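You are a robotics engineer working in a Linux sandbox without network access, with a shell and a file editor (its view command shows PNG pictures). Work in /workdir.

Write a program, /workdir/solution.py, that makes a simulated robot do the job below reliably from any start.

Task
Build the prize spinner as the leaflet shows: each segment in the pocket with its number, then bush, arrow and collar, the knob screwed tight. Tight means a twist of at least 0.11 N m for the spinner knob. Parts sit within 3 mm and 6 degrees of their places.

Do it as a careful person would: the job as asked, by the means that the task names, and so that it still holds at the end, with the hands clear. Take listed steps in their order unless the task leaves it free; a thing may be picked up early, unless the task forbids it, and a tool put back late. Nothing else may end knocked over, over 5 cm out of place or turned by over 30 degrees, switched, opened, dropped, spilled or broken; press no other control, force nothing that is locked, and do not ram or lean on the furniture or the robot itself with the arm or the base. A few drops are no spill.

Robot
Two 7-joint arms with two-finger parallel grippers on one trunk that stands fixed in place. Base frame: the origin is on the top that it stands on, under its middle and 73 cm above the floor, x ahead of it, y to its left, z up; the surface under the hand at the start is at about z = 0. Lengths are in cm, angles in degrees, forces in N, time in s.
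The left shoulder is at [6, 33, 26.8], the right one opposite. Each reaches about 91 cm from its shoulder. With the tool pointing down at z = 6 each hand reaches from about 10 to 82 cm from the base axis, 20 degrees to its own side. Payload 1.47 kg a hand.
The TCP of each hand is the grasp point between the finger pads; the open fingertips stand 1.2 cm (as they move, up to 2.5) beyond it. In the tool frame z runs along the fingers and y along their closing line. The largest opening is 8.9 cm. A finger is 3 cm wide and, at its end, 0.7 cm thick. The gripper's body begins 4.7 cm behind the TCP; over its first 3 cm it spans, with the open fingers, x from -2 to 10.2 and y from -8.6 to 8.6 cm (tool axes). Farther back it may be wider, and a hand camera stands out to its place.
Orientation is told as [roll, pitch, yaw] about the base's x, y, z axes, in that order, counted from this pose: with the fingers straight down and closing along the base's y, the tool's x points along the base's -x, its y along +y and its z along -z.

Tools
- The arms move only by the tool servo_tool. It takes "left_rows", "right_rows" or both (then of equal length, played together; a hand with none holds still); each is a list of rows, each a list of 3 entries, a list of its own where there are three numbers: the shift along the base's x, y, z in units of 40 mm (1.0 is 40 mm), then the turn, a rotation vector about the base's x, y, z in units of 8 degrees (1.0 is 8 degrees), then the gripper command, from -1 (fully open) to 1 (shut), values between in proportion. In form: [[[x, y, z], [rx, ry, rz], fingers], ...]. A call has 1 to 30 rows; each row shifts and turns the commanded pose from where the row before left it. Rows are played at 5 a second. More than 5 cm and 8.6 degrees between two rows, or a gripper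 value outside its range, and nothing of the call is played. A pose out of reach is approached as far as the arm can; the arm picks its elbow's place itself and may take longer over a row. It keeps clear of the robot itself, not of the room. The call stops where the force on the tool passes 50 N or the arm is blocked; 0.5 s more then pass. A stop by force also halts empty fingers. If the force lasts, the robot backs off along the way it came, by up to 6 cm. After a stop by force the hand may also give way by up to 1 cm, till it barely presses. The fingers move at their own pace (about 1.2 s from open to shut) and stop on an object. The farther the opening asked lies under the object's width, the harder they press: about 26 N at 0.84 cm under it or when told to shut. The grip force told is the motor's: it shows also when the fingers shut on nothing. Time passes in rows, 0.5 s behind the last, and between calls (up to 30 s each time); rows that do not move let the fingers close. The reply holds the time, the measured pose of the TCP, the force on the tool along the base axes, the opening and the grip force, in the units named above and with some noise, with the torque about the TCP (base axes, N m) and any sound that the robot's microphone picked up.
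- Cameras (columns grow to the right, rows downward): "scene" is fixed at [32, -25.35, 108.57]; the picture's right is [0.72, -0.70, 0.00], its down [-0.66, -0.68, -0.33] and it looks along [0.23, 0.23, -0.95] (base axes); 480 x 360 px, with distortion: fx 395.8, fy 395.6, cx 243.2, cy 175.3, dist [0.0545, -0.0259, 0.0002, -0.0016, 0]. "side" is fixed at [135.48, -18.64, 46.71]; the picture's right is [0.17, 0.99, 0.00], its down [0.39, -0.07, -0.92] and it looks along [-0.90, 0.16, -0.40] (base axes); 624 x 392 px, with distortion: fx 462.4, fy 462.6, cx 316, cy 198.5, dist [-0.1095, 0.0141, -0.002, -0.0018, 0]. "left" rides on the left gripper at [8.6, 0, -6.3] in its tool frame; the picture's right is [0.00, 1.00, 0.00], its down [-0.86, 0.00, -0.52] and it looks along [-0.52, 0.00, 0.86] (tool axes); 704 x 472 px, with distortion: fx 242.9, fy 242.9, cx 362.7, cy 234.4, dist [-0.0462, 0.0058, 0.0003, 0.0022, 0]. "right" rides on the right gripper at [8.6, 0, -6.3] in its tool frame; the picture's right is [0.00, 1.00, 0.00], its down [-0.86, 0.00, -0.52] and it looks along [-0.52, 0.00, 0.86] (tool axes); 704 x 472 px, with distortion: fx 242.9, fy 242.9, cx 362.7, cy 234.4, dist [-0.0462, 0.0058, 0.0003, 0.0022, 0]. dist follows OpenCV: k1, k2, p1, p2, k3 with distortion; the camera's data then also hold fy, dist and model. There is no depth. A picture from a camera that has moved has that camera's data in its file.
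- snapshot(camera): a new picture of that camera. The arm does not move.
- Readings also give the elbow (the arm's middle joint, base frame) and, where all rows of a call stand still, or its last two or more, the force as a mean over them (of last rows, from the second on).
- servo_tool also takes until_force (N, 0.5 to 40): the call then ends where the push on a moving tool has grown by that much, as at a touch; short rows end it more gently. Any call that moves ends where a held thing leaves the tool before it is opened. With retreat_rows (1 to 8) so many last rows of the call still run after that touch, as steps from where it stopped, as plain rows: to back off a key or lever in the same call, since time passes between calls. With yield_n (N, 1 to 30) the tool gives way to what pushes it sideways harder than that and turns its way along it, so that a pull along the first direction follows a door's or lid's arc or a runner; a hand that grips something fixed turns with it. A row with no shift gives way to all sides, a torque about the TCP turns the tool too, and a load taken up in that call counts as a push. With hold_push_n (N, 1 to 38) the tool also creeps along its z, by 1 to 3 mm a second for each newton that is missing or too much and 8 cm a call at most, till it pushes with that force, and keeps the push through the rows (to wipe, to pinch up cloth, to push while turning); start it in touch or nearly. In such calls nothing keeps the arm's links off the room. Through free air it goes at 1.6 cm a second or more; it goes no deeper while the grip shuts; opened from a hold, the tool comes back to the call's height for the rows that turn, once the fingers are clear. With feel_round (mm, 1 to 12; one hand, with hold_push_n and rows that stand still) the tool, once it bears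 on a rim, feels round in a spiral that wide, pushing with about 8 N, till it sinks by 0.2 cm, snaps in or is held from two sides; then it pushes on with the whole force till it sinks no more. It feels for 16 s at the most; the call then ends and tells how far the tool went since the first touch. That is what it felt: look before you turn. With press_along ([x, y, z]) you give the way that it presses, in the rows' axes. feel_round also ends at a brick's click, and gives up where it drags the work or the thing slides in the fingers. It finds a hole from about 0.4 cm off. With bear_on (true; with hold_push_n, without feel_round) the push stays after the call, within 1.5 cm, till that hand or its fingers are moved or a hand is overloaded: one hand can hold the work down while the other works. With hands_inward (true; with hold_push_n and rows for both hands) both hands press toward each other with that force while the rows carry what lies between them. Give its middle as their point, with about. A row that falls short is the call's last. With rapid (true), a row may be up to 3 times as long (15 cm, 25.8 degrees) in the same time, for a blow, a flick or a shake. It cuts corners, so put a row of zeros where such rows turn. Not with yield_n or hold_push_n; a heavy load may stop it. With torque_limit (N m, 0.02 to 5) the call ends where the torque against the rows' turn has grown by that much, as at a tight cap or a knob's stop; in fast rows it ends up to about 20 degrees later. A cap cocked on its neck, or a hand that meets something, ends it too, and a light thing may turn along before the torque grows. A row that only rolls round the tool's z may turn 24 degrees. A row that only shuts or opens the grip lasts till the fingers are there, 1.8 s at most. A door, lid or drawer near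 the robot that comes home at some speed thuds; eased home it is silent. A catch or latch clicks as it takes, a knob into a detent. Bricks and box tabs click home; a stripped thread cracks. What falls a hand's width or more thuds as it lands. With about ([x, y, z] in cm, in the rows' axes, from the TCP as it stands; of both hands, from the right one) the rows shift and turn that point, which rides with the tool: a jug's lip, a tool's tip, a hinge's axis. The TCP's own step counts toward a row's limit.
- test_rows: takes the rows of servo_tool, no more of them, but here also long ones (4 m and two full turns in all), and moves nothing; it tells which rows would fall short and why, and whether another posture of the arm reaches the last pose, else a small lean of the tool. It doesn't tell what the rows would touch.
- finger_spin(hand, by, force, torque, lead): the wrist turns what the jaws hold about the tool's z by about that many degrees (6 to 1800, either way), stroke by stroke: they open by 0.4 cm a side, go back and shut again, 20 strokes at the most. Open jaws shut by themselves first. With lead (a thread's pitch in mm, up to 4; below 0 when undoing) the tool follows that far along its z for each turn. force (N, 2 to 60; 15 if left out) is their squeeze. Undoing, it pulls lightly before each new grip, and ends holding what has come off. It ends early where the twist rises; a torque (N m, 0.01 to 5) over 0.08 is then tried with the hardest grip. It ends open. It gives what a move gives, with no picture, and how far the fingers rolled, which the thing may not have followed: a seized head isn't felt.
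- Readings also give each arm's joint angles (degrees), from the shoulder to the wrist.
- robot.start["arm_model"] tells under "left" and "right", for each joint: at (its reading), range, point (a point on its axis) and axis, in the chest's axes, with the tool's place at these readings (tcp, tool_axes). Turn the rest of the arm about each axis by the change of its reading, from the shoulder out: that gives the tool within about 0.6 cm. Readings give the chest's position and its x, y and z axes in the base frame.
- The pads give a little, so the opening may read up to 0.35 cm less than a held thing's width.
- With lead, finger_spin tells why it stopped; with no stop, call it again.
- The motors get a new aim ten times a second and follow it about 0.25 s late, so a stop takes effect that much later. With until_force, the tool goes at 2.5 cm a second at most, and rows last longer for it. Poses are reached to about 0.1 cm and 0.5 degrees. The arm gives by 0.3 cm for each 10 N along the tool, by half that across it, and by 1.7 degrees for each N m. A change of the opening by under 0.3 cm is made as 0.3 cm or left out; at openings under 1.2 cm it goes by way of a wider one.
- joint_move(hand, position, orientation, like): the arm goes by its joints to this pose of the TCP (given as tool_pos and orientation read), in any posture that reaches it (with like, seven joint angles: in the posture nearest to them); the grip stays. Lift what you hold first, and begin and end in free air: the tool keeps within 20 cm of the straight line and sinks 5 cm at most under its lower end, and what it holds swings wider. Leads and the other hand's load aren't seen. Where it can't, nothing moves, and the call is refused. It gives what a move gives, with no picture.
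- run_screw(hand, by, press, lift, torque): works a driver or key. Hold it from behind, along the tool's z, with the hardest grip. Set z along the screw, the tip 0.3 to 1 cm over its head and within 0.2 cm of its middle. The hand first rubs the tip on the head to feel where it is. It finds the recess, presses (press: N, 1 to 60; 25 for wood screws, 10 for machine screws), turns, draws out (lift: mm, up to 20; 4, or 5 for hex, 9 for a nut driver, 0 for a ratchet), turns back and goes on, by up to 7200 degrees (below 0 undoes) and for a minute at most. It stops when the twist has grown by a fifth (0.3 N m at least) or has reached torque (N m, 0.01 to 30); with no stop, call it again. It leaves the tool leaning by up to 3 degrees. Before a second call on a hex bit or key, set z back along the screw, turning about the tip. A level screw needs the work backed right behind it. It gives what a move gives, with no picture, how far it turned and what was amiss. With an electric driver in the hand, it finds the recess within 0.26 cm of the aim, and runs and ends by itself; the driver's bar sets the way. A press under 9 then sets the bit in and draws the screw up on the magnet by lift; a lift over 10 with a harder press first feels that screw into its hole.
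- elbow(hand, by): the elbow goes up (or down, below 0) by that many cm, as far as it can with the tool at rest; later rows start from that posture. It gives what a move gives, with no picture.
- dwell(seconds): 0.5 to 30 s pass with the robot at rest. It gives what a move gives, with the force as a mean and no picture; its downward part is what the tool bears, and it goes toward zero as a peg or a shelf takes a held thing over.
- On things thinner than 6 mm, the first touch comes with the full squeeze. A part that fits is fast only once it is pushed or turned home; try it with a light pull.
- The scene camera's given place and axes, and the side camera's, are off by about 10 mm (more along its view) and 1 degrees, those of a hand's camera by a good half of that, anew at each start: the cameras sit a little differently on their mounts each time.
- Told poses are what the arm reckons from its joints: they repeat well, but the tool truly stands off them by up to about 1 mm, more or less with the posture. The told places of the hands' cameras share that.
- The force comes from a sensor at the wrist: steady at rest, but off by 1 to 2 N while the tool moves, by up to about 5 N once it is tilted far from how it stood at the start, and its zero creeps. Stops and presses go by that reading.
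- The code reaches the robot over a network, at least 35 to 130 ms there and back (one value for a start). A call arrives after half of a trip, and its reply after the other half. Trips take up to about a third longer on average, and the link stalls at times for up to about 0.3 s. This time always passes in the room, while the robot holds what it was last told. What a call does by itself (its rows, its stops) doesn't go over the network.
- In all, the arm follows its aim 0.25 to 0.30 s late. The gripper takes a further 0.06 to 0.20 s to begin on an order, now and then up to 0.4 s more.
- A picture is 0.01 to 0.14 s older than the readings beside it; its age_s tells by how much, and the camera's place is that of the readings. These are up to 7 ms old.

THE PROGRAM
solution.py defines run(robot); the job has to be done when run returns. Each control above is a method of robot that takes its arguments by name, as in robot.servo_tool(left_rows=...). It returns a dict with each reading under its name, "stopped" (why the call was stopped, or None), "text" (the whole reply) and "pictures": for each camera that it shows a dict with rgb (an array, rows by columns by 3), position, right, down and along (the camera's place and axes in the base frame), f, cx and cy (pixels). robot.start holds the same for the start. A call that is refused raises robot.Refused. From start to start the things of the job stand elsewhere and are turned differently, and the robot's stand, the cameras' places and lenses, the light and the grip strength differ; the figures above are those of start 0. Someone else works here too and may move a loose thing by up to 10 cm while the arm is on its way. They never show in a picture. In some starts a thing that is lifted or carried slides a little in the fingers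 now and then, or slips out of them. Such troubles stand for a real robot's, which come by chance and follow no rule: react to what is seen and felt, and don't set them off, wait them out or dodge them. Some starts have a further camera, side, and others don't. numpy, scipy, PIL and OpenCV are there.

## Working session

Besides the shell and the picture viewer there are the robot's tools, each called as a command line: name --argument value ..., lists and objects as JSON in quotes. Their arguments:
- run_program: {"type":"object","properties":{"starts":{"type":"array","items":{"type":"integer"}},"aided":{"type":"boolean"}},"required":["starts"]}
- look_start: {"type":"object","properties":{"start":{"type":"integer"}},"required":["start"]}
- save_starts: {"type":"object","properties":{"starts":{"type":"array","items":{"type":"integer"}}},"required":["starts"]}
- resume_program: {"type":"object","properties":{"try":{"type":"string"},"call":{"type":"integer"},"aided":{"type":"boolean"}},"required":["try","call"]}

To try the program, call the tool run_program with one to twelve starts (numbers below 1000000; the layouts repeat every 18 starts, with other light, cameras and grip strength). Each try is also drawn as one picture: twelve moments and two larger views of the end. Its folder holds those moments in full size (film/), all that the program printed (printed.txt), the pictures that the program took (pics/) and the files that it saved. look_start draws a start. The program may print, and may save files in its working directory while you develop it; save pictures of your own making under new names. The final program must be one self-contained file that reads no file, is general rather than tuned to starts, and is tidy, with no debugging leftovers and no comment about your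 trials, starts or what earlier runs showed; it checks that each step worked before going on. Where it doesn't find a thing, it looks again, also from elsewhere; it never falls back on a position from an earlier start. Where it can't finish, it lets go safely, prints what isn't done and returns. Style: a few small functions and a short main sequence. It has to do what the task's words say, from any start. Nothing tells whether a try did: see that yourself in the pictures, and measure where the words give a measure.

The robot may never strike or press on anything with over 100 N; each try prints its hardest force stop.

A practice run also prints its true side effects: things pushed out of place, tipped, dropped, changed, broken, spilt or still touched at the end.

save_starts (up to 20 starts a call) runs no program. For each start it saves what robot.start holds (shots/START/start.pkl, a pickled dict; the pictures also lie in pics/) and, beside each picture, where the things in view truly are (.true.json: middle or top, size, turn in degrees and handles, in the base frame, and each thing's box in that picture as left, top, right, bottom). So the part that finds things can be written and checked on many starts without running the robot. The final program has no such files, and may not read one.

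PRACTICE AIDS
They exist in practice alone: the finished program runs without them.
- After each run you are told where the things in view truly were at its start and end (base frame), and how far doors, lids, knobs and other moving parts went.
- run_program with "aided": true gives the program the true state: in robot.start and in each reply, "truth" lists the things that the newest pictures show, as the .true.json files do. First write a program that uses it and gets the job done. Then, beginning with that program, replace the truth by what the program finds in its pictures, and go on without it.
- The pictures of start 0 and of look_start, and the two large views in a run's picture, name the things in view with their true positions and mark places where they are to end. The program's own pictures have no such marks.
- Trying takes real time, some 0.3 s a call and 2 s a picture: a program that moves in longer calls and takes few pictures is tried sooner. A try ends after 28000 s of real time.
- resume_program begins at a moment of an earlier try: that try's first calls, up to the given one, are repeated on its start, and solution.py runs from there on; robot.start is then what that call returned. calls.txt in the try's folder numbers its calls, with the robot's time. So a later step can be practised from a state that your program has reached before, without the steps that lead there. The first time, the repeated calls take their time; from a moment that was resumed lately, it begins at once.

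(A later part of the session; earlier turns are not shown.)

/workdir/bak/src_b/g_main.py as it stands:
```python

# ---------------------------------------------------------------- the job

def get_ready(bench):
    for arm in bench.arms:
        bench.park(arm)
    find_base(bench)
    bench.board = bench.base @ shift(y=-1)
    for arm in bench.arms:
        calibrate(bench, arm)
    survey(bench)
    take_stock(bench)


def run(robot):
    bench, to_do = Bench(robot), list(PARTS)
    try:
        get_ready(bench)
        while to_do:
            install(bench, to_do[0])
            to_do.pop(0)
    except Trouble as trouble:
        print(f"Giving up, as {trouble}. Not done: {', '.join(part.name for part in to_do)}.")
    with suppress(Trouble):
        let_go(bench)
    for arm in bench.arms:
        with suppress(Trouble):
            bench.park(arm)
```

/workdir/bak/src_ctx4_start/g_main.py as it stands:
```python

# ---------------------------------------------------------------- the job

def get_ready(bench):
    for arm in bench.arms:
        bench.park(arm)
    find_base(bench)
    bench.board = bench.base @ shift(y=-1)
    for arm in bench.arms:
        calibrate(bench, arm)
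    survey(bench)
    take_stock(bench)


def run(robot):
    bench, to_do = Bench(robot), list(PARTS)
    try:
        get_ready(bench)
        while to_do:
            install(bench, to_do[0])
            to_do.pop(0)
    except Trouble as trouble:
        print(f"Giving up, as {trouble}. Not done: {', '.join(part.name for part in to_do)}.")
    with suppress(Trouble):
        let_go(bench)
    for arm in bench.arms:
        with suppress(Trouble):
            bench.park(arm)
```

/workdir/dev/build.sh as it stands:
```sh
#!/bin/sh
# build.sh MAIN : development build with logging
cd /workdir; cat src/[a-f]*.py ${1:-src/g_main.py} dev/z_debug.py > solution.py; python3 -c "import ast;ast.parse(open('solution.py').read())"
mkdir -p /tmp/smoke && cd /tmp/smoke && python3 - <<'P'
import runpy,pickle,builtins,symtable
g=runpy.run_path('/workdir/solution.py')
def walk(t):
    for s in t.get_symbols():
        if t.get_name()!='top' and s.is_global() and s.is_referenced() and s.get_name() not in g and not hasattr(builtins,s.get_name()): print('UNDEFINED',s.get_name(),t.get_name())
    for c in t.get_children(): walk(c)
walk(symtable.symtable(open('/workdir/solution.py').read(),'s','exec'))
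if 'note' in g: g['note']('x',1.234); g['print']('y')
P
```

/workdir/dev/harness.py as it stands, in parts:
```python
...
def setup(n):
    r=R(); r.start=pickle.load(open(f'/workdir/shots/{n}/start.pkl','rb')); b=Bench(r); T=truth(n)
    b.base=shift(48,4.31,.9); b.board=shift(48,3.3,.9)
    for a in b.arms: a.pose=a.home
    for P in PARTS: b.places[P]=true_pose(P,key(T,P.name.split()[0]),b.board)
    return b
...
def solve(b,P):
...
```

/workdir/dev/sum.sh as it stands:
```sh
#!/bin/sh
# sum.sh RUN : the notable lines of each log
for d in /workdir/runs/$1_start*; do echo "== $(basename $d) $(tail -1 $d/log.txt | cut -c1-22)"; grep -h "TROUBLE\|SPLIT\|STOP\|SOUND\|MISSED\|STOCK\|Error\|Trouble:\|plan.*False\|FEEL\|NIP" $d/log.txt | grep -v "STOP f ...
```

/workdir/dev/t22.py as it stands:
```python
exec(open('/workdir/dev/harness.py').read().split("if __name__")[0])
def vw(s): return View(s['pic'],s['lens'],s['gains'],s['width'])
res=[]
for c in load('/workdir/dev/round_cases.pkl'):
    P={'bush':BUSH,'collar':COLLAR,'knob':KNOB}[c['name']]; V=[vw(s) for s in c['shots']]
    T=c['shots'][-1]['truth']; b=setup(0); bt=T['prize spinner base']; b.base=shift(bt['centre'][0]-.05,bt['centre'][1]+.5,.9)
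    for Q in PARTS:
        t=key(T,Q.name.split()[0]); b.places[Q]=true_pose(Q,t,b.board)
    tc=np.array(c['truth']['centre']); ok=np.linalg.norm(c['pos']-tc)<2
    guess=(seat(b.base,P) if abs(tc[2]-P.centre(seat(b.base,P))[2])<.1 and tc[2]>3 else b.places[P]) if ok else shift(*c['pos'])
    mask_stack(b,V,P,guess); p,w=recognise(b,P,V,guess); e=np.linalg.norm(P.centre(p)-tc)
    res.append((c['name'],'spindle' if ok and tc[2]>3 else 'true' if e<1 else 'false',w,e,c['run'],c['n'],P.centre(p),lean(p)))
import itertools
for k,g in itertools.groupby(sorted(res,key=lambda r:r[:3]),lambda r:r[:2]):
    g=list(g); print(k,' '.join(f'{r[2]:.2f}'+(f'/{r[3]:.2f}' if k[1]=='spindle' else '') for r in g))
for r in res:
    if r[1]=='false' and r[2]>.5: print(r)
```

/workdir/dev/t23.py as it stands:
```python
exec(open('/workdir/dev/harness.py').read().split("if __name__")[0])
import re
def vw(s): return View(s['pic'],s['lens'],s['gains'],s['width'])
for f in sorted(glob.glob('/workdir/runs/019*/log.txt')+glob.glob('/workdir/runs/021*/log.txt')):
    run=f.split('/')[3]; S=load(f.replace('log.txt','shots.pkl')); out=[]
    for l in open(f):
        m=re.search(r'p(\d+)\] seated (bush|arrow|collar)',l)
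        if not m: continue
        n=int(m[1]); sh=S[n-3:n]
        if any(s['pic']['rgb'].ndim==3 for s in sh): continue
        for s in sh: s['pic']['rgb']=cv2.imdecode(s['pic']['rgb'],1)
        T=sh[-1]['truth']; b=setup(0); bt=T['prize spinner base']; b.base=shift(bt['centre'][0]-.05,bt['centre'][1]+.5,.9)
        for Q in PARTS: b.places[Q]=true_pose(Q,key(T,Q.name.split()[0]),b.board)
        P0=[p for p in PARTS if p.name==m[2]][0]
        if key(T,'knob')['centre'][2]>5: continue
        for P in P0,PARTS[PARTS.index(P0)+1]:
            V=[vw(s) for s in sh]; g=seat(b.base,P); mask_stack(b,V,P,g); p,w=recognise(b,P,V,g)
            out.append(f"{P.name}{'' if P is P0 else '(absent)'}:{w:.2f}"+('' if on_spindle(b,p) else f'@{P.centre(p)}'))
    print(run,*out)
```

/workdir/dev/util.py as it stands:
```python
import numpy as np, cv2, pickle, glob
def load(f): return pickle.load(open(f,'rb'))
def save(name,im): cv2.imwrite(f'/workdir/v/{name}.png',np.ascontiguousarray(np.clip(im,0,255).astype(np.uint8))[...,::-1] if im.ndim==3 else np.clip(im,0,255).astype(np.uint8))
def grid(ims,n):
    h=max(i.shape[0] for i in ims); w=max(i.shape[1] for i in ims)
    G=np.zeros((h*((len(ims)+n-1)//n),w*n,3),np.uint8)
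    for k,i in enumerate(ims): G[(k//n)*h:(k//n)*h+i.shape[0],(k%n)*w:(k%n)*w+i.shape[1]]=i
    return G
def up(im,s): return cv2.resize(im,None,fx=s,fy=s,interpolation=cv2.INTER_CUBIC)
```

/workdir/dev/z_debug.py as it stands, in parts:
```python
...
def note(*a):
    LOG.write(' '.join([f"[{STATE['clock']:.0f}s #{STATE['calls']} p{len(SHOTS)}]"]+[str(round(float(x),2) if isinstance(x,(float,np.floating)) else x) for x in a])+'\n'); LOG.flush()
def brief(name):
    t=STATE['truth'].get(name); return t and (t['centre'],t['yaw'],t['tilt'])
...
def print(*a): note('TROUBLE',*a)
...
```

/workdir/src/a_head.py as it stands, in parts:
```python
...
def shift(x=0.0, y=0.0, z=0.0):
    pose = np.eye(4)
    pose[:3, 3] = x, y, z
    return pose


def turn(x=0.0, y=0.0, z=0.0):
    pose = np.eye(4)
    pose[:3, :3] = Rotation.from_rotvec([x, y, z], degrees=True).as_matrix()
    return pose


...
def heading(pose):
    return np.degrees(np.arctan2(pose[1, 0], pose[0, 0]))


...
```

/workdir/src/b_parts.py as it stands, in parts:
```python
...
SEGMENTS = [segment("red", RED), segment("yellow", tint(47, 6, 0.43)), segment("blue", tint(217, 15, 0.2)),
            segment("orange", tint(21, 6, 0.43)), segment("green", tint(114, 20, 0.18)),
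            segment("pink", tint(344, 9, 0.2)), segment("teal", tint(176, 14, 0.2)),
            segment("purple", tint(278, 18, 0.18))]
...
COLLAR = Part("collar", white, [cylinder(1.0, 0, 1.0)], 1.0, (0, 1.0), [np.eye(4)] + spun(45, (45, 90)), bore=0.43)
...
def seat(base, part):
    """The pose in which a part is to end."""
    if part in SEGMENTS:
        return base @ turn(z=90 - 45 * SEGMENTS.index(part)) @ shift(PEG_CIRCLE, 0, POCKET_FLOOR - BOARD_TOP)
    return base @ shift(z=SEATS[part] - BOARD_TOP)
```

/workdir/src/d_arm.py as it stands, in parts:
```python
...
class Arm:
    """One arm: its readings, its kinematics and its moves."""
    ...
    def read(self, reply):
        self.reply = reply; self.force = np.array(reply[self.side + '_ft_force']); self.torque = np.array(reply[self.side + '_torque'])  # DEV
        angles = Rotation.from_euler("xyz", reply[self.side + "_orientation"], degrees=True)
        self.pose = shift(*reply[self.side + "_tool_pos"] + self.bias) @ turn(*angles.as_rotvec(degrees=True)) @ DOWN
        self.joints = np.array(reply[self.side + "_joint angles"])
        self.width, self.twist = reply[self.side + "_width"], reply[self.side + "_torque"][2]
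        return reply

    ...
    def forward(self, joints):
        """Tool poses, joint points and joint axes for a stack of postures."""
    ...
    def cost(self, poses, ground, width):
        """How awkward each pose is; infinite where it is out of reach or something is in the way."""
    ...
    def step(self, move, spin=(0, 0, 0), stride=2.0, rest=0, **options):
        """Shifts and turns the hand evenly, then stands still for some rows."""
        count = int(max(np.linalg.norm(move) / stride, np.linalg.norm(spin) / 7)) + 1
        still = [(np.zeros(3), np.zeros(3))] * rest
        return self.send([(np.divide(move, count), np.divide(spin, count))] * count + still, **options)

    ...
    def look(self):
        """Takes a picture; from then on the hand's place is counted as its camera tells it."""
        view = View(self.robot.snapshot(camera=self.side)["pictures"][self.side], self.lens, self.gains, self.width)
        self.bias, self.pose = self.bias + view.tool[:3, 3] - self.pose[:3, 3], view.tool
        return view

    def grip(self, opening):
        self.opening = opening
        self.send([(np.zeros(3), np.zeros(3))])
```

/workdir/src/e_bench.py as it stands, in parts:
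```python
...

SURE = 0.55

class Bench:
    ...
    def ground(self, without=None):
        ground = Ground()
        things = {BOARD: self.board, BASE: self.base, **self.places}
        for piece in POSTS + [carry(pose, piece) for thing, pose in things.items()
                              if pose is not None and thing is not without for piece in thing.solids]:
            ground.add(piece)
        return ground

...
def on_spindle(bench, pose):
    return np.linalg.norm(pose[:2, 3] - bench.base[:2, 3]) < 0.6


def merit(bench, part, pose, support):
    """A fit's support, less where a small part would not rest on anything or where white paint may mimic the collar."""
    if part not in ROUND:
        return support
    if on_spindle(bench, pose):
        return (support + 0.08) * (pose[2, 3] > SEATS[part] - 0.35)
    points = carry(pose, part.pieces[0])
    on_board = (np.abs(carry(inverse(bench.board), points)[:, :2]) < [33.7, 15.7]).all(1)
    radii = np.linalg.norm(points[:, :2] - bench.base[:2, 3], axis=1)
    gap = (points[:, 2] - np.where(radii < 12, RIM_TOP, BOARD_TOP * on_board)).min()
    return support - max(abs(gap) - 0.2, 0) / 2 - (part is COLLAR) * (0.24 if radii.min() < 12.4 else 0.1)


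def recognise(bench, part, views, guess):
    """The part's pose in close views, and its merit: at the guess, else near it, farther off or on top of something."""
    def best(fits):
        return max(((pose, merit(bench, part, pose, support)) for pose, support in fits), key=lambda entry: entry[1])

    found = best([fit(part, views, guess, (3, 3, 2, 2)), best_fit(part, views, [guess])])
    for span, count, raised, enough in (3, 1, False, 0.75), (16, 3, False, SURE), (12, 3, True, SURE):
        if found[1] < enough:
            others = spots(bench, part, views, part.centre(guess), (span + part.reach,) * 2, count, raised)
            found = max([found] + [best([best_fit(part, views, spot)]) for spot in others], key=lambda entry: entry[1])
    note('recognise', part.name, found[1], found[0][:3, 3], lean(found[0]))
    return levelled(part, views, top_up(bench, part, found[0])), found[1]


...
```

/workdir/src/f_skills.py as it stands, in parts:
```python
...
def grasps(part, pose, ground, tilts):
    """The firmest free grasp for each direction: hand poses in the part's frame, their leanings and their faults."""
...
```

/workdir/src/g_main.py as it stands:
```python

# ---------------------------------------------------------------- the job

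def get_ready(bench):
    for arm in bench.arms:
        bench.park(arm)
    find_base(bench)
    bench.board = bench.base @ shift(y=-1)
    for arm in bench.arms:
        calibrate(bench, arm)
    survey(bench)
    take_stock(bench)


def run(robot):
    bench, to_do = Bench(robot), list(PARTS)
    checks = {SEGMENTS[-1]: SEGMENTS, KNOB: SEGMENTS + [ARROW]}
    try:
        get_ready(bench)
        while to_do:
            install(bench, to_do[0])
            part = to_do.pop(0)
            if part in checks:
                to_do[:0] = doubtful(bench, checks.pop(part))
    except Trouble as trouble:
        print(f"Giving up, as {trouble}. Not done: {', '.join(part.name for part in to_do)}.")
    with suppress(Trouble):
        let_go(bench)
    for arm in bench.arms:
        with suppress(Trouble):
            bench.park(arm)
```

```bash
cd /workdir; python3 - <<'E'
def sub(path, old, new):
    s=open(path).read(); assert s.count(old)==1,(path,old,s.count(old)); open(path,'w').write(s.replace(old,new))
p='src/e_bench.py'
sub(p,'''    if on_spindle(bench, pose):
        return (support + 0.08) * (pose''','''    mimicry = 0.14 * (part is COLLAR)
    if on_spindle(bench, pose):
        return (support - mimicry) * (pose''')
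sub(p,'''(part is COLLAR) * (0.24 if radii.min() < 12.4 else 0.1)''','''mimicry * (2 if radii.min() < 12.4 else 1)''')
sub(p,'SURE = 0.55','SURE = 0.5')
sub(p,'(3, 1, False, 0.75), (16, 3, False, SURE), (12, 3, True, SURE)','(3, 1, False, 0.75), (16, 3, False, 0.6), (12, 3, True, 0.6)')
E
dev/build.sh
```

```text
(no output)
```

run_program --starts '[77,62,63,64,68,70]' --aided true

```text
start 77: the program ran to its end; ended at 854 s after 570 calls; force stops 0; side effects: none; picture: runs/022_start77/film.png
truly, at the start (base frame, cm): red spinner segment middle [66.5, 13.6, 2.0], turned 6.0 degrees; yellow spinner segment middle [29.5, 2.0, 2.0], turned -8.0 degrees; blue spinner segment middle [81.3, 13.7, 2.0], turned -96.0 degrees; orange spinner segment middle [12.6, -3.2, 1.7], turned -154.0 degrees; green spinner segment middle [66.5, 2.1, 2.0], turned -5.0 degrees; pink spinner segment middle [29.5, 13.5, 2.0], turned 8.0 degrees; teal spinner segment middle [15.9, 12.4, 2.0], turned 5.0 degrees; purple spinner segment middle [82.4, 2.9, 1.9], turned 10.0 degrees; spinner bush middle [32.0, -7.7, 2.0], turned 0.0 degrees; spinner arrow middle [71.3, -13.5, 1.6], turned -99.0 degrees; spinner collar middle [21.6, -8.2, 1.4], turned 142.0 degrees; spinner knob middle [24.7, -13.7, 1.5], turned 30.0 degrees; favour jar lid middle [40.0, 31.5, 8.1], turned -180.0 degrees; favour jar middle [40.0, 31.5, 4.3], turned -180.0 degrees; prize spinner base middle [48.0, 3.8, 4.7], turned 0.0 degrees; kraft party bag middle [24.0, 31.5, 5.9]
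truly, at the end (base frame, cm): red spinner segment middle [47.9, 11.0, 3.4], turned 0.0 degrees; yellow spinner segment middle [52.7, 9.0, 3.4], turned -45.0 degrees; blue spinner segment middle [54.7, 4.3, 3.4], turned -90.0 degrees; orange spinner segment middle [52.8, -0.5, 3.4], turned -135.0 degrees; green spinner segment middle [48.0, -2.4, 3.4], turned 180.0 degrees; pink spinner segment middle [43.2, -0.5, 3.4], turned 135.0 degrees; teal spinner segment middle [41.2, 4.3, 3.4], turned 90.0 degrees; purple spinner segment middle [43.2, 9.0, 3.4], turned 45.0 degrees; spinner bush middle [48.0, 4.3, 4.0], turned 15.0 degrees; spinner arrow middle [49.2, 4.3, 5.8], turned 0.0 degrees; spinner collar middle [47.9, 4.3, 7.0], turned 122.0 degrees; spinner knob middle [47.9, 4.3, 8.5], turned 18.0 degrees; favour jar lid middle [40.0, 31.5, 8.1], turned -180.0 degrees; kraft party bag middle [24.0, 31.5, 5.9]; favour jar middle [40.0, 31.5, 4.3], turned -180.0 degrees
truly, parts that move: second chair seat turns from 0 (shut) to 360 (open) degrees: 0 at the start, 0 to 0 on the way, 0 at the end

start 62: the program ran to its end; ended at 588 s after 419 calls; force stops 0; side effects: none; picture: runs/022_start62/film.png
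truly, at the start (base frame, cm): red spinner segment middle [66.5, 13.6, 2.0], turned 6.0 degrees; yellow spinner segment middle [29.5, 2.0, 2.0], turned -8.0 degrees; blue spinner segment middle [77.0, 13.6, 2.0], turned 4.0 degrees; orange spinner segment middle [12.5, 2.8, 1.7], turned -139.0 degrees; green spinner segment middle [66.5, 2.1, 2.0], turned -5.0 degrees; pink spinner segment middle [29.5, 13.5, 2.0], turned 8.0 degrees; teal spinner segment middle [16.4, 15.1, 2.0], turned -69.0 degrees; purple spinner segment middle [81.7, 2.4, 2.0], turned 58.0 degrees; spinner bush middle [20.1, -11.2, 2.0], turned -88.0 degrees; spinner arrow middle [70.7, -7.2, 1.6], turned 0.0 degrees; spinner collar middle [25.2, -10.4, 1.4], turned -81.0 degrees; spinner knob middle [14.6, -9.9, 1.8], turned -31.0 degrees; favour jar lid middle [40.0, 31.5, 8.1], turned -180.0 degrees; favour jar middle [40.0, 31.5, 4.3], turned -180.0 degrees; kraft party bag middle [24.0, 31.5, 5.9]; leaflet middle [66.9, 31.0, 13.3], turned -1.0 degrees
truly, at the end (base frame, cm): red spinner segment middle [48.0, 11.1, 3.4], turned 0.0 degrees; yellow spinner segment middle [52.8, 9.1, 3.4], turned -45.0 degrees; blue spinner segment middle [54.8, 4.3, 3.4], turned -90.0 degrees; orange spinner segment middle [52.9, -0.5, 3.4], turned -135.0 degrees; green spinner segment middle [47.9, -2.6, 3.4], turned -180.0 degrees; pink spinner segment middle [43.2, -0.4, 3.4], turned 135.0 degrees; teal spinner segment middle [41.3, 4.3, 3.4], turned 90.0 degrees; purple spinner segment middle [88.5, -0.3, 1.1], turned 65.0 degrees; spinner bush middle [20.1, -11.2, 2.0], turned -88.0 degrees; spinner arrow middle [70.7, -7.2, 1.6], turned 0.0 degrees; spinner collar middle [25.2, -10.4, 1.4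], turned -81.0 degrees; spinner knob middle [14.6, -9.9, 1.8], turned -31.0 degrees; favour jar lid middle [40.0, 31.5, 8.1], turned -180.0 degrees; kraft party bag middle [24.0, 31.5, 5.9]; favour jar middle [40.0, 31.5, 4.3], turned -180.0 degrees

start 63: the program ran to its end; ended at 907 s after 587 calls; force stops 0; side effects: none; picture: runs/022_start63/film.png
truly, at the start (base frame, cm): red spinner segment middle [66.5, 13.5, 2.0], turned 6.0 degrees; yellow spinner segment middle [29.5, 2.0, 2.0], turned -8.0 degrees; blue spinner segment middle [79.4, 14.1, 2.0], turned 3.0 degrees; orange spinner segment middle [16.1, -0.7, 2.0], turned 44.0 degrees; green spinner segment middle [66.5, 2.0, 2.0], turned -5.0 degrees; pink spinner segment middle [29.5, 13.5, 2.0], turned 8.0 degrees; teal spinner segment middle [19.0, 13.5, 2.0], turned -6.0 degrees; purple spinner segment middle [77.0, 2.0, 2.0], turned 3.0 degrees; spinner bush middle [24.9, -15.4, 1.0], turned 16.0 degrees; spinner arrow middle [70.7, -7.2, 1.6], turned 0.0 degrees; spinner collar middle [28.8, -8.0, 1.4], turned 73.0 degrees; spinner knob middle [19.2, -11.4, 1.8], turned -49.0 degrees; favour jar lid middle [40.0, 31.5, 8.1], turned 180.0 degrees; favour jar middle [40.0, 31.5, 4.3], turned -180.0 degrees; prize spinner base middle [48.0, 3.8, 4.7], turned 0.0 degrees; kraft party bag middle [24.0, 31.5, 5.9]
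truly, at the end (base frame, cm): red spinner segment middle [48.0, 11.0, 3.4], turned 0.0 degrees; yellow spinner segment middle [52.8, 9.0, 3.4], turned -46.0 degrees; blue spinner segment middle [54.9, 4.2, 3.4], turned -90.0 degrees; orange spinner segment middle [52.8, -0.5, 3.4], turned -135.0 degrees; green spinner segment middle [48.0, -2.5, 3.4], turned 180.0 degrees; pink spinner segment middle [43.2, -0.5, 3.4], turned 135.0 degrees; teal spinner segment middle [41.2, 4.3, 3.4], turned 90.0 degrees; purple spinner segment middle [43.2, 9.1, 3.4], turned 45.0 degrees; spinner bush middle [48.0, 4.2, 4.0], turned -58.0 degrees; spinner arrow middle [49.2, 4.3, 5.8], turned 0.0 degrees; spinner collar middle [48.0, 4.3, 7.0], turned 60.0 degrees; spinner knob middle [48.0, 4.3, 8.5], turned 54.0 degrees; favour jar lid middle [40.0, 31.5, 8.1], turned 180.0 degrees; kraft party bag middle [24.0, 31.5, 5.9]; favour jar middle [40.0, 31.5, 4.3], turned -180.0 degrees
truly, parts that move: second chair seat turns from 0 (shut) to 360 (open) degrees: 0 at the start, 0 to 0 on the way, 0 at the end

start 64: the program ran to its end; ended at 858 s after 558 calls; force stops 0; side effects: none; picture: runs/022_start64/film.png
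truly, at the start (base frame, cm): red spinner segment middle [66.5, 13.5, 2.0], turned 6.0 degrees; yellow spinner segment middle [29.5, 2.0, 2.0], turned -8.0 degrees; blue spinner segment middle [77.0, 13.5, 2.0], turned 4.0 degrees; orange spinner segment middle [19.0, 2.0, 2.0], turned 7.0 degrees; green spinner segment middle [66.5, 2.0, 2.0], turned -5.0 degrees; pink spinner segment middle [29.5, 13.5, 2.0], turned 8.0 degrees; teal spinner segment middle [15.7, 17.1, 2.0], turned 61.0 degrees; purple spinner segment middle [77.0, 2.0, 2.0], turned 3.0 degrees; spinner bush middle [27.4, -8.1, 2.0], turned 98.0 degrees; spinner arrow middle [70.7, -7.2, 1.6], turned 0.0 degrees; spinner collar middle [14.2, -6.9, 1.4], turned 36.0 degrees; spinner knob middle [26.9, -13.6, 1.5], turned -68.0 degrees; favour jar lid middle [40.0, 31.5, 8.1], turned 180.0 degrees; favour jar middle [40.0, 31.5, 4.3], turned -180.0 degrees; kraft party bag middle [24.0, 31.5, 5.9]; prize spinner base middle [48.0, 3.8, 4.7], turned 0.0 degrees
truly, at the end (base frame, cm): red spinner segment middle [48.0, 11.1, 3.4], turned -1.0 degrees; yellow spinner segment middle [52.8, 9.1, 3.4], turned -45.0 degrees; blue spinner segment middle [54.8, 4.3, 3.4], turned -90.0 degrees; orange spinner segment middle [52.7, -0.5, 3.4], turned -135.0 degrees; green spinner segment middle [48.0, -2.5, 3.4], turned 180.0 degrees; pink spinner segment middle [43.2, -0.5, 3.4], turned 135.0 degrees; teal spinner segment middle [41.2, 4.3, 3.4], turned 90.0 degrees; purple spinner segment middle [43.2, 9.0, 3.4], turned 45.0 degrees; spinner bush middle [48.0, 4.3, 4.0], turned 100.0 degrees; spinner arrow middle [49.2, 4.3, 5.8], turned 0.0 degrees; spinner collar middle [48.0, 4.3, 7.0], turned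 26.0 degrees; spinner knob middle [48.0, 4.3, 8.5], turned -87.0 degrees; favour jar lid middle [40.0, 31.5, 8.1], turned 180.0 degrees; kraft party bag middle [24.0, 31.5, 5.9]; favour jar middle [40.0, 31.5, 4.3], turned -180.0 degrees
truly, parts that move: car drawer slides from 0 (shut) to 375 (open) mm: 0 at the start, 0 to 0 on the way, 0 at the end

start 68: the program ran to its end; ended at 888 s after 597 calls; force stops 0; side effects: none; picture: runs/022_start68/film.png
truly, at the start (base frame, cm): red spinner segment middle [66.5, 13.6, 2.0], turned 6.0 degrees; yellow spinner segment middle [29.5, 2.0, 2.0], turned -8.0 degrees; blue spinner segment middle [82.5, 14.9, 1.9], turned -105.0 degrees; orange spinner segment middle [14.2, 3.5, 2.0], turned -70.0 degrees; green spinner segment middle [66.5, 2.1, 2.0], turned -5.0 degrees; pink spinner segment middle [29.5, 13.5, 2.0], turned 8.0 degrees; teal spinner segment middle [14.5, 15.4, 2.0], turned -25.0 degrees; purple spinner segment middle [82.3, 1.3, 2.0], turned -4.0 degrees; spinner bush middle [14.4, -5.6, 2.0], turned 138.0 degrees; spinner arrow middle [70.7, -7.2, 1.6], turned 0.0 degrees; spinner collar middle [28.7, -6.3, 1.4], turned -135.0 degrees; spinner knob middle [22.1, -11.6, 1.8], turned -91.0 degrees; favour jar lid middle [40.0, 31.5, 8.1], turned -180.0 degrees; kraft party bag middle [24.0, 31.5, 5.9]; favour jar middle [40.0, 31.5, 4.3], turned -180.0 degrees; prize spinner base middle [48.0, 3.8, 4.7], turned 0.0 degrees
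truly, at the end (base frame, cm): red spinner segment middle [48.0, 11.0, 3.4], turned 0.0 degrees; yellow spinner segment middle [52.7, 9.0, 3.4], turned -45.0 degrees; blue spinner segment middle [54.8, 4.3, 3.4], turned -90.0 degrees; orange spinner segment middle [52.8, -0.6, 3.4], turned -135.0 degrees; green spinner segment middle [47.9, -2.6, 3.4], turned -180.0 degrees; pink spinner segment middle [43.2, -0.6, 3.4], turned 135.0 degrees; teal spinner segment middle [41.2, 4.3, 3.4], turned 90.0 degrees; purple spinner segment middle [43.1, 9.0, 3.4], turned 45.0 degrees; spinner bush middle [48.0, 4.3, 4.0], turned 121.0 degrees; spinner arrow middle [49.2, 4.2, 5.8], turned 0.0 degrees; spinner collar middle [48.0, 4.3, 7.0], turned -180.0 degrees; spinner knob middle [48.0, 4.2, 8.5], turned -16.0 degrees; favour jar lid middle [40.0, 31.5, 8.1], turned -180.0 degrees; kraft party bag middle [24.0, 31.5, 5.9]; favour jar middle [40.0, 31.5, 4.3], turned -180.0 degrees
truly, parts that move: car drawer slides from 0 (shut) to 375 (open) mm: 0 at the start, 0 to 0 on the way, 0 at the end; second chair seat turns from 0 (shut) to 360 (open) degrees: 0 at the start, 0 to 0 on the way, 0 at the end

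start 70: the program ran to its end; ended at 855 s after 536 calls; force stops 0; side effects: none; picture: runs/022_start70/film.png
truly, at the start (base frame, cm): red spinner segment middle [66.5, 13.6, 2.0], turned 6.0 degrees; yellow spinner segment middle [29.5, 2.0, 2.0], turned -8.0 degrees; blue spinner segment middle [79.8, 13.1, 2.0], turned 169.0 degrees; orange spinner segment middle [15.8, 1.6, 2.0], turned -116.0 degrees; green spinner segment middle [66.5, 2.1, 2.0], turned -5.0 degrees; pink spinner segment middle [29.5, 13.5, 2.0], turned 8.0 degrees; teal spinner segment middle [13.5, 17.3, 1.9], turned -167.0 degrees; purple spinner segment middle [77.0, 2.1, 2.0], turned 3.0 degrees; spinner bush middle [22.3, 10.9, 2.0], turned -63.0 degrees; spinner arrow middle [70.7, -7.2, 1.6], turned 0.0 degrees; spinner collar middle [24.5, -6.0, 1.4], turned 104.0 degrees; spinner knob middle [13.2, -7.7, 1.5], turned 69.0 degrees; favour jar lid middle [40.0, 31.5, 8.1], turned -180.0 degrees; favour jar middle [40.0, 31.5, 4.3], turned -180.0 degrees; kraft party bag middle [24.0, 31.5, 5.9]; leaflet middle [66.6, 30.9, 13.3], turned -1.0 degrees
truly, at the end (base frame, cm): red spinner segment middle [48.0, 11.0, 3.4], turned -1.0 degrees; yellow spinner segment middle [52.8, 9.1, 3.4], turned -46.0 degrees; blue spinner segment middle [54.8, 4.2, 3.4], turned -90.0 degrees; orange spinner segment middle [52.8, -0.5, 3.4], turned -135.0 degrees; green spinner segment middle [48.0, -2.5, 3.4], turned 180.0 degrees; pink spinner segment middle [43.3, -0.5, 3.4], turned 135.0 degrees; teal spinner segment middle [41.3, 4.3, 3.4], turned 90.0 degrees; purple spinner segment middle [43.3, 9.0, 3.4], turned 45.0 degrees; spinner bush middle [48.0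, 4.3, 4.0], turned -75.0 degrees; spinner arrow middle [49.3, 4.2, 5.8], turned 0.0 degrees; spinner collar middle [48.0, 4.3, 7.0], turned 91.0 degrees; spinner knob middle [48.0, 4.3, 8.5], turned -5.0 degrees; favour jar lid middle [40.0, 31.5, 8.1], turned -180.0 degrees; kraft party bag middle [24.0, 31.5, 5.9]; favour jar middle [40.0, 31.5, 4.3], turned -180.0 degrees
truly, parts that move: second chair seat turns from 0 (shut) to 360 (open) degrees: 0 at the start, 0 to 0 on the way, 0 at the end
```

```bash
cd /workdir; dev/sum.sh 022 170
```

```text
== 022_start62 [588s #419 p127] end [
[403s #298 p86] STOP joint_move stopped (left hand): the held thing left the tool; the commanded pose is now the measured one
[403s #298 p86] MISSED [43.17  9.5   8.07] -63.24 [81.34  2.73 13.75] [ 20.9  56.8  -3.6  59.8  41.3  34.2 -58.8] stopped (left hand): the held thing left the tool; the c
[403s #298 p86] TROUBLE the left hand did not get to its place; trying again
[458s #337 p97] TROUBLE no hand can get at the purple segment; trying again
[472s #345 p100] TROUBLE no hand can get at the purple segment; trying again
[484s #353 p103] TROUBLE no hand can get at the purple segment; trying again
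[496s #361 p106] TROUBLE no hand can get at the purple segment; trying again
[509s #369 p109] TROUBLE no hand can get at the purple segment; trying again
[521s #377 p112] TROUBLE no hand can get at the purple segment; trying again
[534s #385 p115] TROUBLE no hand can get at the purple segment; trying again
[546s #393 p118] TROUBLE no hand can get at the purple segment; trying again
[558s #401 p121] TROUBLE no hand can get at the purple segment; trying again
[571s #409 p124] TROUBLE no hand can get at the purple segment; trying again
[583s #417 p127] TROUBLE no hand can get at the purple segment; trying again
== 022_start63 [907s #587 p172] end [
[255s #190 p56] TROUBLE the orange segment does not go into its place; trying again
[500s #377 p109] plan bush right False tilt 50 [-1.93 -1.4   1.54] [23.15 -7.55  1.43] 30.0
[568s #422 p121] STOP servo_tool stopped in row 3 (right hand): it sank and bears again, or is held from two sides; the commanded pose is now the measured one
[568s #422 p121] FEEL stopped in row 3 (right hand): it sank and bears again, or is held from two sides; the commanded pose is now the measured one [-0.01 -0.12 -0.15] ur
[887s #571 p167] NIP [0.14 0.17 0.15] ([48.0, 4.3, 8.5], 54.0, 0) ([48.0, 3.8, 4.7], 0.0, 0)
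== 022_start64 [858s #558 p162] end [
[461s #363 p108] STOP servo_tool stopped in row 3 (right hand): it sank and bears again, or is held from two sides; the commanded pose is now the measured one
[461s #363 p108] FEEL stopped in row 3 (right hand): it sank and bears again, or is held from two sides; the commanded pose is now the measured one [-0.06 -0.08 -0.17]  a
[522s #411 p124] plan collar right False tilt 10 [-0.47 -0.65  2.89] [25.11 -1.57  0.88] 0.0
[593s #463 p139] plan knob right False tilt 20 [ 0.05 -0.04  3.11] [27.1  -7.63  0.83] 0.0
[837s #541 p157] NIP [0.14 0.16 0.18] ([48.0, 4.3, 8.5], -87.0, 0) ([48.0, 3.8, 4.7], 0.0, 0)
== 022_start68 [888s #597 p167] end [
[105s #70 p19] STOP servo_tool stopped in row 2 (left hand): the held thing left the tool; the commanded pose is now the measured one
[105s #70 p19] MISSED [48.03 10.94  7.47] -53.98 [66.54 13.45  7.24] [ 17.9  42.2   0.2  82.3  -0.3  55.8 -29.7] stopped in row 2 (left hand): the held thing left the too
[105s #70 p19] TROUBLE the left hand did not get to its place; trying again
[198s #146 p40] plan blue segment left False tilt 30 [-0.27 -0.09  3.69] [26.88  2.32  0.9 ] 0.0
[311s #234 p63] STOP servo_tool stopped in row 5 (left hand): the held thing left the tool; the commanded pose is now the measured one
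[311s #234 p63] MISSED [48.01 -2.13  7.59] -125.95 [66.53  1.92 13.14] [27.7 49.3 -0.8 60.   0.6 70.7 76. ] stopped in row 5 (left hand): the held thing left the tool; th
[311s #234 p63] TROUBLE the left hand did not get to its place; trying again
[855s #564 p158] NIP [0.14 0.16 0.16] ([48.0, 4.2, 8.5], -16.0, 0) ([48.0, 3.7, 4.7], 0.0, 0)
== 022_start70 [855s #536 p149] end [
[245s #185 p53] TROUBLE the green segment is no longer where it was; trying again
[374s #279 p78] SPLIT [  54.7  -27.3    0.4  165.1    9.    66.2 -151.6] [ 56.02  19.6    0.   119.26 -41.59  64.44 136.14]
[374s #280 p78] SPLIT [  54.7  -27.3    0.4  165.1    9.    66.2 -151.6] [ 55.36  -3.85   0.2  142.18 -16.3   65.32  -7.73]
[586s #439 p127] plan knob right False tilt 40 [-0.46 -0.15  3.1 ] [31.17 -1.58  0.83] 0.0
[834s #519 p144] NIP [0.1  0.13 0.07 0.14 0.12 0.14 0.16 0.2 ] ([48.0, 4.3, 8.5], -5.0, 0) ([48.0, 3.8, 4.7], 0.0, 0)
== 022_start77 [854s #570 p166] end [
[365s #293 p86] plan purple segment left False tilt 50 [0.37 1.15 3.59] [73.01 10.52  0.9 ] 0.0
[568s #454 p136] STOP servo_tool stopped in row 3 (right hand): it sank and bears again, or is held from two sides; the commanded pose is now the measured one
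[568s #454 p136] FEEL stopped in row 3 (right hand): it sank and bears again, or is held from two sides; the commanded pose is now the measured one [-0.06 -0.03 -0.05] tu
[587s #470 p142] plan knob right False tilt 20 [ 0.05 -0.04  3.11] [27.09 -7.62  0.83] 0.0
[829s #547 p159] NIP [0.13 0.13 0.16 0.18] ([47.9, 4.3, 8.5], 18.0, 0) ([47.9, 3.8, 4.7], 0.0, 0)
```

```bash
cd /workdir; sed -n '/plan purple/,$p' runs/022_start62/log.txt | cut -c1-150 | head -14; sed -n '/plan orange/,/plan green/p' runs/022_start63/log.txt | cut -c1-150 | grep -v "    base" | head -40; cat > dev/h3.py <<'E'
exec(open('/workdir/dev/harness.py').read().split("if __name__")[0])
b=setup(8); P=SEGMENTS[7]
for Q in SEGMENTS[:7]: b.places[Q]=seat(b.base,Q)
a=b.arms[0]
q=np.tile([0,60.,0,30,0,30,0],(12,1)); q[:,3]=np.arange(0,60,5); _,pts,_=a.forward(q); print(np.linalg.norm(pts[:,5]-pts[:,1],axis=1), a.points, a.tool[:3,3])
pose=shift(88.5,-.3,1.1)@turn(z=155)@shift(-.2,0,-1.1); b.places[P]=pose; g=b.ground(without=P)
for t in range(30,91,10):
    h,l,f=grasps(P,pose,g,[t]) if t<65 else (None,)*3
    if h is None: continue
    for arm in b.arms:
        j,sl=arm.solve(pose@h); k=sl.argmax(); print(t,arm.side,f[k],sl[k],j[k],arm.cost(pose@h,g,P.opening).min())
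E
python3 dev/h3.py
```

```text
[390s #288 p84] plan purple segment left True tilt 40 [ 0.71 -0.23  3.68] [43.4   8.88  2.3 ] 0.0
[396s #292 p85] pre 0.93 [-0.02 -0.   -0.01]
[400s #296 p86] picked 1.35 0.96 [-1.96  0.08  3.4 ] [-1.8  0.   3.3] [-0.13  0.37 -0.04] TRUE ([-1.4, 0.1, 2.4], 0)
[403s #298 p86] STOP joint_move stopped (left hand): the held thing left the tool; the commanded pose is now the measured one
[403s #298 p86] MISSED [43.17  9.5   8.07] -63.24 [81.34  2.73 13.75] [ 20.9  56.8  -3.6  59.8  41.3  34.2 -58.8] stopped (left hand): the held thing 
[403s #298 p86] TROUBLE the left hand did not get to its place; trying again
[416s #305 p87] find_base 0.87 [48.13  4.21  1.05] 0.11
[422s #310 p89] recognise purple segment 0.94 [88.8  -0.47 -0.27] 0.67
[434s #318 p91] recognise purple segment 0.0 [43.49  8.83  2.3 ] 0.0
[458s #337 p97] recognise purple segment 0.94 [88.74 -0.45 -0.11] 1.52
[458s #337 p97] TROUBLE no hand can get at the purple segment; trying again
[464s #340 p98] find_base 0.87 [48.12  4.18  1.02] 0.11
[472s #345 p100] recognise purple segment 0.95 [88.71 -0.45 -0.12] 0.84
[472s #345 p100] TROUBLE no hand can get at the purple segment; trying again
[215s #158 p45] plan orange segment right True tilt 0 [ 0.   -0.    3.33] [52.63 -0.38  2.3 ] 0.0
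[221s #162 p46] pre 0.91 [-0.01  0.05  0.01]
[226s #166 p47] picked 1.4 0.85 [-0.01  0.04  3.34] [-0.   -0.    3.33] [0.06 1.19 0.32] TRUE ([0.1, -0.2, 2.3], 0)
[233s #170 p48] align 0.85 0.85 hold change [0.04 0.03 0.07] [ 0.01 -0.25 -0.24] TRUE ([0.1, -0.1, 2.3], 1)
[233s #170 p48]    miss [-0.01  0.08] [-0.1   0.01 -0.44]
[234s #172 p49] align 0.81 0.81 hold change [ 0.03  0.01 -0.01] [ 0.76 -0.23  0.65] TRUE ([0.1, -0.1, 2.3], 1)
[234s #172 p49]    miss [-0.01  0.07] [-0.4   0.55  0.83]
[236s #174 p50] align 0.84 0.84 hold change [ 0.05  0.05 -0.05] [ 0.14  0.27 -0.15] TRUE ([0.2, -0.1, 2.3], 1)
[236s #174 p50]    miss [0.02 0.05] [ 0.18  0.14 -0.05]
[239s #175 p50] lower 0.34 [-1.1 -0.5 -0.6] [-0.07  0.   -0.04] True
[240s #176 p50] lower 0.31 [-0.9 -0.2 -0.2] [-0.06 -0.04 -0.02] True
[242s #179 p52] align 0.7 0.8 hold change [-0.03 -0.04  0.03] [ 1.78 -0.78  1.35] TRUE ([0.1, -0.1, 2.3], 1)
[242s #179 p52]    miss [-0.07 -0.12] [-1.2   1.59  1.25]
[244s #181 p53] align 0.88 0.88 hold change [ 0.02  0.   -0.02] [-0.38  0.66 -0.47] TRUE ([0.1, -0.1, 2.3], 1)
[244s #181 p53]    miss [-0.01  0.03] [ 0.32  0.63 -0.26]
[246s #182 p53] lower 0.61 [-0.4  0.4  0.9] [-0.02 -0.04  0.01] True
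[248s #183 p53] lower 0.56 [0.1 0.2 0.6] [-0.07 -0.03 -0.01] True
[249s #186 p55] align 0.87 0.87 hold change [-0.02 -0.03 -0.  ] [ 0.04  0.05 -0.56] TRUE ([0.1, -0.1, 2.2], 2)
[249s #186 p55]    miss [0.02 0.05] [ 0.05 -0.23 -0.7 ]
[251s #187 p55] lower 0.62 [0.  0.1 1.6] [-0.03 -0.09 -0.01] True
[254s #188 p55] lower 0.57 [0.3 0.2 0.8] [-0.04 -0.05  0.  ] True
[255s #190 p56] TROUBLE the orange segment does not go into its place; trying again
[263s #194 p56] lower 0.09 [-0.4  0.2  0.6] [-0.03 -0.07  0.  ] True
[264s #195 p56] lower 0.09 [-0.5  0.1  0.6] [-0.02 -0.07  0.  ] True
[272s #201 p57] find_base 0.8 [48.04  4.27  1.06] 0.04
[281s #206 p59] recognise orange segment 0.84 [27.24  2.37  0.89] 1.18
[281s #206 p59] plan orange segment left True tilt 0 [ 0.   -0.    3.33] [52.67 -0.36  2.3 ] 0.0
[291s #212 p60] pre 0.95 [-0.05 -0.17  0.02]
[295s #216 p61] picked 1.4 0.87 [-0.09  0.03  3.33] [-0.   -0.    3.33] [-0.45  0.32  0.47] TRUE ([0.0, -0.2, 2.2], 0)
[301s #220 p62] align 0.91 0.91 hold change [ 0.11  0.04 -0.02] [ 0.37 -0.08  0.01] TRUE ([0.1, -0.1, 2.3], 1)
[301s #220 p62]    miss [0.01 0.07] [-0.21  0.36 -0.03]
[302s #222 p63] align 0.91 0.91 hold change [ 0.04  0.02 -0.04] [ 0.01  0.24 -0.15] TRUE ([0.0, -0.1, 2.2], 0)
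[302s #222 p63]    miss [0.01 0.03] [ 0.42 -0.17 -0.21]
[304s #223 p63] lower 0.07 [-1.3 -1.7  0.6] [ 0.02 -0.02 -0.08] False
[306s #224 p63] lower 0.05 [-0.3 -1.   1.1] [-0.01 -0.03 -0.04] True
[317s #234 p66] recognise orange segment 0.84 [52.64 -0.39  2.37] 2.06
[317s #234 p66] seated orange segment [0.03 0.02 0.04] [-1.44  1.62  0.41]
[323s #240 p68] recognise green segment 0.86 [66.48  1.77  0.86] 0.78
[323s #240 p68] plan green segment left True tilt 0 [ 0.   -0.    3.33] [47.98 -2.3   2.3 ] 0.0
[63.6 64.1 64.5 64.7 64.9 64.9 64.8 64.5 64.2 63.7 63.1 62.4] [[  6.  -33.   26.8]
 [  6.  -33.   26.8]
 [  0.1 -39.7  54.7]
 [  4.1 -36.7  56.3]
 [ 31.8 -15.1  56.9]
 [ 31.8 -15.1  56.9]
 [ 37.7 -10.4  47.2]] [ 37.7 -10.4  32.2]
30 right 3.5382352941176474 -90.0 [ 27.1  94.3   0.    2.1 -22.4  64.   56.7] inf
30 left 3.5382352941176474 -90.0 [21.6 94.   0.   5.5  1.8 49.8 -4. ] inf
40 right 4.489215686274511 -90.0 [ 28.8  95.2   0.    4.4 -32.9  58.   63.7] inf
40 left 4.489215686274511 -90.0 [21.6 93.8  0.  11.6  3.2 34.5 -5.2] inf
50 right 5.440196078431374 -90.0 [ 30.   94.8   0.    9.  -46.5  52.7  74.4] inf
50 left 5.440196078431374 -90.0 [ 22.2  85.2   0.   34.3   9.8  10.5 -11.4] inf
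60 right 6.155882352941177 -11.214776216293867 [ 23.9  93.5   0.   22.8  49.1   5.9 -51.5] inf
60 left 6.155882352941177 -90.0 [ 19.1  90.5   0.   32.3 -24.5  -2.9  21.3] inf
```

```bash
cd /workdir; for s in 63 64 77; do echo == $s; grep -B13 -A3 "FEEL" runs/022_start$s/log.txt | grep -v "    base\|STOP" | cut -c1-140 | sed 's/stopped in row.*one//' ; done; grep -h FEEL runs/022_start77/log.txt | cut -c150-600; sed -n 174,180p runs/022_start63/calls.txt
```

```text
== 63
[551s #412 p117]    miss [0.19 0.06] [-0.21  0.18  0.  ]
[553s #414 p118] align 0.71 0.71 hold change [-0.06  0.    0.05] [-0.   -0.   -0.01] TRUE ([0.0, 0.0, 1.7], 0)
[553s #414 p118]    miss [0.1  0.15] [ 0.28  0.03 -0.  ]
[554s #416 p119] align 0.71 0.71 hold change [-0.01  0.    0.02] [-0.   -0.    0.04] TRUE ([-0.0, -0.0, 1.7], 0)
[554s #416 p119]    miss [0.07 0.03] [ 0.3   0.04 -0.  ]
[556s #418 p120] align 0.7 0.7 hold change [-0.01  0.    0.  ] [-0.   -0.    0.06] TRUE ([-0.1, 0.0, 1.7], 1)
[556s #418 p120]    miss [-0.02 -0.  ] [-0.32 -0.31  0.  ]
[559s #419 p120] lower 4.32 [-1.1 -0.5  0.2] [-0.1  -0.03  0.  ] True
[562s #420 p120] lower 4.32 [-0.7 -0.3  0.5] [-0.09 -0.02  0.  ] True
[568s #422 p121] FEEL stopped in row 3 (right hand): it sank and bears again, or is held from two sides; the commanded pose is now the measu
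[578s #431 p124] recognise bush 0.84 [48.01  4.34  2.82] 0.84
[578s #431 p124] seated bush [-0.02  0.02 -0.12] [ -0.38   0.68 -13.52]
== 64
[444s #353 p104]    miss [ 0.04 -0.1 ] [-0.06 -0.09  0.  ]
[446s #355 p105] align 0.69 0.69 hold change [-0.04  0.    0.03] [-0.01 -0.    0.09] TRUE ([0.0, 0.0, 1.6], 0)
[446s #355 p105]    miss [ 0.1  -0.01] [-0.06 -0.08  0.  ]
[448s #357 p106] align 0.7 0.7 hold change [-0.02  0.    0.01] [-0.01  0.   -0.02] TRUE ([0.0, 0.0, 1.7], 0)
[448s #357 p106]    miss [0.03 0.06] [-0.05 -0.11  0.  ]
[449s #359 p107] align 0.7 0.7 hold change [ 0.01  0.01 -0.  ] [-0.01 -0.    0.02] TRUE ([-0.0, -0.0, 1.6], 0)
[449s #359 p107]    miss [-0.05 -0.  ] [ 0.24  0.3  -0.  ]
[452s #360 p107] lower 4.36 [-0.5  0.  -0.3] [-0.08  0.02 -0.01] True
[455s #361 p107] lower 4.35 [-0.7 -0.1  0.2] [-0.08  0.01 -0.01] True
[461s #363 p108] FEEL stopped in row 3 (right hand): it sank and bears again, or is held from two sides; the commanded pose is now the measu
[471s #372 p111] recognise bush 0.84 [48.01  4.25  2.83] 0.85
[471s #372 p111] seated bush [ 0.02 -0.01 -0.1 ] [-0.22  0.7  18.46]
== 77
[552s #442 p132] picked 1.87 0.69 [0.1  0.04 2.71] [-0.    0.    2.71] [-0.15  0.04  0.6 ] TRUE ([0.1, 0.0, 2.2], 1)
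[557s #446 p133] align 0.76 0.76 hold change [-0.13 -0.01 -0.12] [-0.    0.    0.07] TRUE ([0.1, 0.0, 2.0], 0)
[557s #446 p133]    miss [0.08 0.11] [-0.15  0.04  0.  ]
[558s #448 p134] align 0.72 0.72 hold change [ 0.01  0.   -0.02] [-0.   -0.    0.01] TRUE ([0.1, 0.0, 1.9], 0)
[558s #448 p134]    miss [0.05 0.08] [-0.17  0.05  0.  ]
[560s #450 p135] align 0.7 0.7 hold change [ 0.01 -0.   -0.01] [ 0.   -0.    0.02] TRUE ([0.1, 0.0, 1.9], 0)
[560s #450 p135]    miss [-0.01 -0.01] [ 0.24 -0.25 -0.  ]
[563s #451 p135] lower 0.77 [-1.  -0.7  0.4] [-0.02 -0.02  0.02] True
[565s #452 p135] lower 0.75 [-0.8 -0.5  0.4] [-0.02 -0.01  0.02] True
[568s #454 p136] FEEL stopped in row 3 (right hand): it sank and bears again, or is held from two sides; the commanded pose is now the measu
[578s #463 p139] recognise collar 0.73 [47.97  4.32  6.41] 0.57
[578s #463 p139] seated collar [-0.02  0.02 -0.1 ] [  0.12  -0.71 -22.23]
-0.06 -0.03 -0.05] turn about the tool's z of: [220.0, -200.0]; the right tool went since the first touch: [-0.1, 0.01, -0.81]; chest position: [-0.0, 0.0, 26.8]; chest axes: [[1.0, 0.0, 0.0], [0.0, 1.0, 0.0], [0.0, 0.0, 1.0]]; stopped in row 3 (right hand): it sank and bears again, or is held from two sides; the commanded pose is now the measured one
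174 236.2 s snapshot
175 238.7 s servo_tool
176 240.4 s servo_tool
177 240.5 s snapshot
178 241.8 s servo_tool
179 241.9 s snapshot
180 243.7 s servo_tool
```

```bash
cd /workdir; sed -n 184,190p runs/022_start63/calls.txt; cat > dev/x2.py <<'E'

def run(robot):
    arm = Arm(robot, "right"); arm.opening = 0
    def state(tag):
        arm.look()
        note(tag, round(heading(arm.pose),1), arm.pose[:3,3], 'F', arm.force, arm.width, brief('orange spinner segment'), brief('prize spinner base'), brief('blue spinner segment'))
    state('start')
    st = arm.step([0, 0, 0], rest=2, hold_push_n=5, feel_round=2, press_along=[0, 0, -1]); note(st, arm.reply['text'][-400:-250]); state('felt')
    arm.grip(2.8); arm.step([0,0,3], rest=2); state('released')
E
dev/build.sh dev/x2.py
```

```text
184 248.0 s snapshot
185 249.3 s servo_tool
186 249.3 s snapshot
187 251.3 s servo_tool
188 253.5 s servo_tool
189 253.6 s snapshot
190 254.9 s servo_tool
```

resume_program --try "022_start63" --call 183 --aided true

```text
start 63: the program ran to its end; ended at 269 s after 6 calls; force stops 0; side effects: none; picture: runs/023_start63/film.png
truly, at the start (base frame, cm): red spinner segment middle [66.5, 13.5, 2.0], turned 6.0 degrees; yellow spinner segment middle [29.5, 2.0, 2.0], turned -8.0 degrees; blue spinner segment middle [79.4, 14.1, 2.0], turned 3.0 degrees; orange spinner segment middle [16.1, -0.7, 2.0], turned 44.0 degrees; green spinner segment middle [66.5, 2.0, 2.0], turned -5.0 degrees; pink spinner segment middle [29.5, 13.5, 2.0], turned 8.0 degrees; teal spinner segment middle [19.0, 13.5, 2.0], turned -6.0 degrees; purple spinner segment middle [77.0, 2.0, 2.0], turned 3.0 degrees; spinner bush middle [24.9, -15.4, 1.0], turned 16.0 degrees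; spinner arrow middle [70.7, -7.2, 1.6], turned 0.0 degrees; spinner collar middle [28.8, -8.0, 1.4], turned 73.0 degrees; spinner knob middle [19.2, -11.4, 1.8], turned -49.0 degrees; favour jar lid middle [40.0, 31.5, 8.1], turned 180.0 degrees; favour jar middle [40.0, 31.5, 4.3], turned -180.0 degrees; prize spinner base middle [48.0, 3.8, 4.7], turned 0.0 degrees; kraft party bag middle [24.0, 31.5, 5.9]
truly, at the end (base frame, cm): red spinner segment middle [48.0, 11.0, 3.4], turned 0.0 degrees; yellow spinner segment middle [52.8, 9.1, 3.4], turned -46.0 degrees; blue spinner segment middle [54.9, 4.2, 3.4], turned -90.0 degrees; orange spinner segment middle [53.0, -0.2, 3.8], turned -127.0 degrees; green spinner segment middle [66.5, 2.0, 2.0], turned -5.0 degrees; pink spinner segment middle [29.5, 13.5, 2.0], turned 8.0 degrees; teal spinner segment middle [19.0, 13.5, 2.0], turned -6.0 degrees; purple spinner segment middle [77.0, 2.0, 2.0], turned 3.0 degrees; spinner bush middle [24.9, -15.4, 1.0], turned 16.0 degrees; spinner arrow middle [70.7, -7.2, 1.6], turned 0.0 degrees; spinner collar middle [28.8, -8.0, 1.4], turned 73.0 degrees; spinner knob middle [19.2, -11.4, 1.8], turned -49.0 degrees; prize spinner base middle [48.0, 3.8, 4.7], turned 0.0 degrees; spinner kit board middle [48.0, 3.3, 0.5], turned 0.0 degrees; leaflet middle [66.0, 31.1, 13.3], turned 0.0 degrees; favour jar lid middle [40.0, 31.5, 8.1], turned 180.0 degrees
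truly, parts that move: second chair seat turns from 0 (shut) to 360 (open) degrees: 0 at the start, 0 to 0 on the way, 0 at the end
```

```bash
cd /workdir; cut -c1-330 runs/023_start63/log.txt | head -4
```

```text
[248s #1 p1] start -79.5 [52.88 -0.18  6.23] F [0.1 0.2 0.6] 1.4 ([53.0, -0.3, 4.0], -133.0, 0) ([48.0, 3.8, 4.7], 0.0, 0) ([54.9, 4.2, 3.4], -91.0, 0)
[265s #2 p1] None e: [-0.06, -0.21, -0.04]
right_width: 1.4
right_gripper_force: 27.3
```

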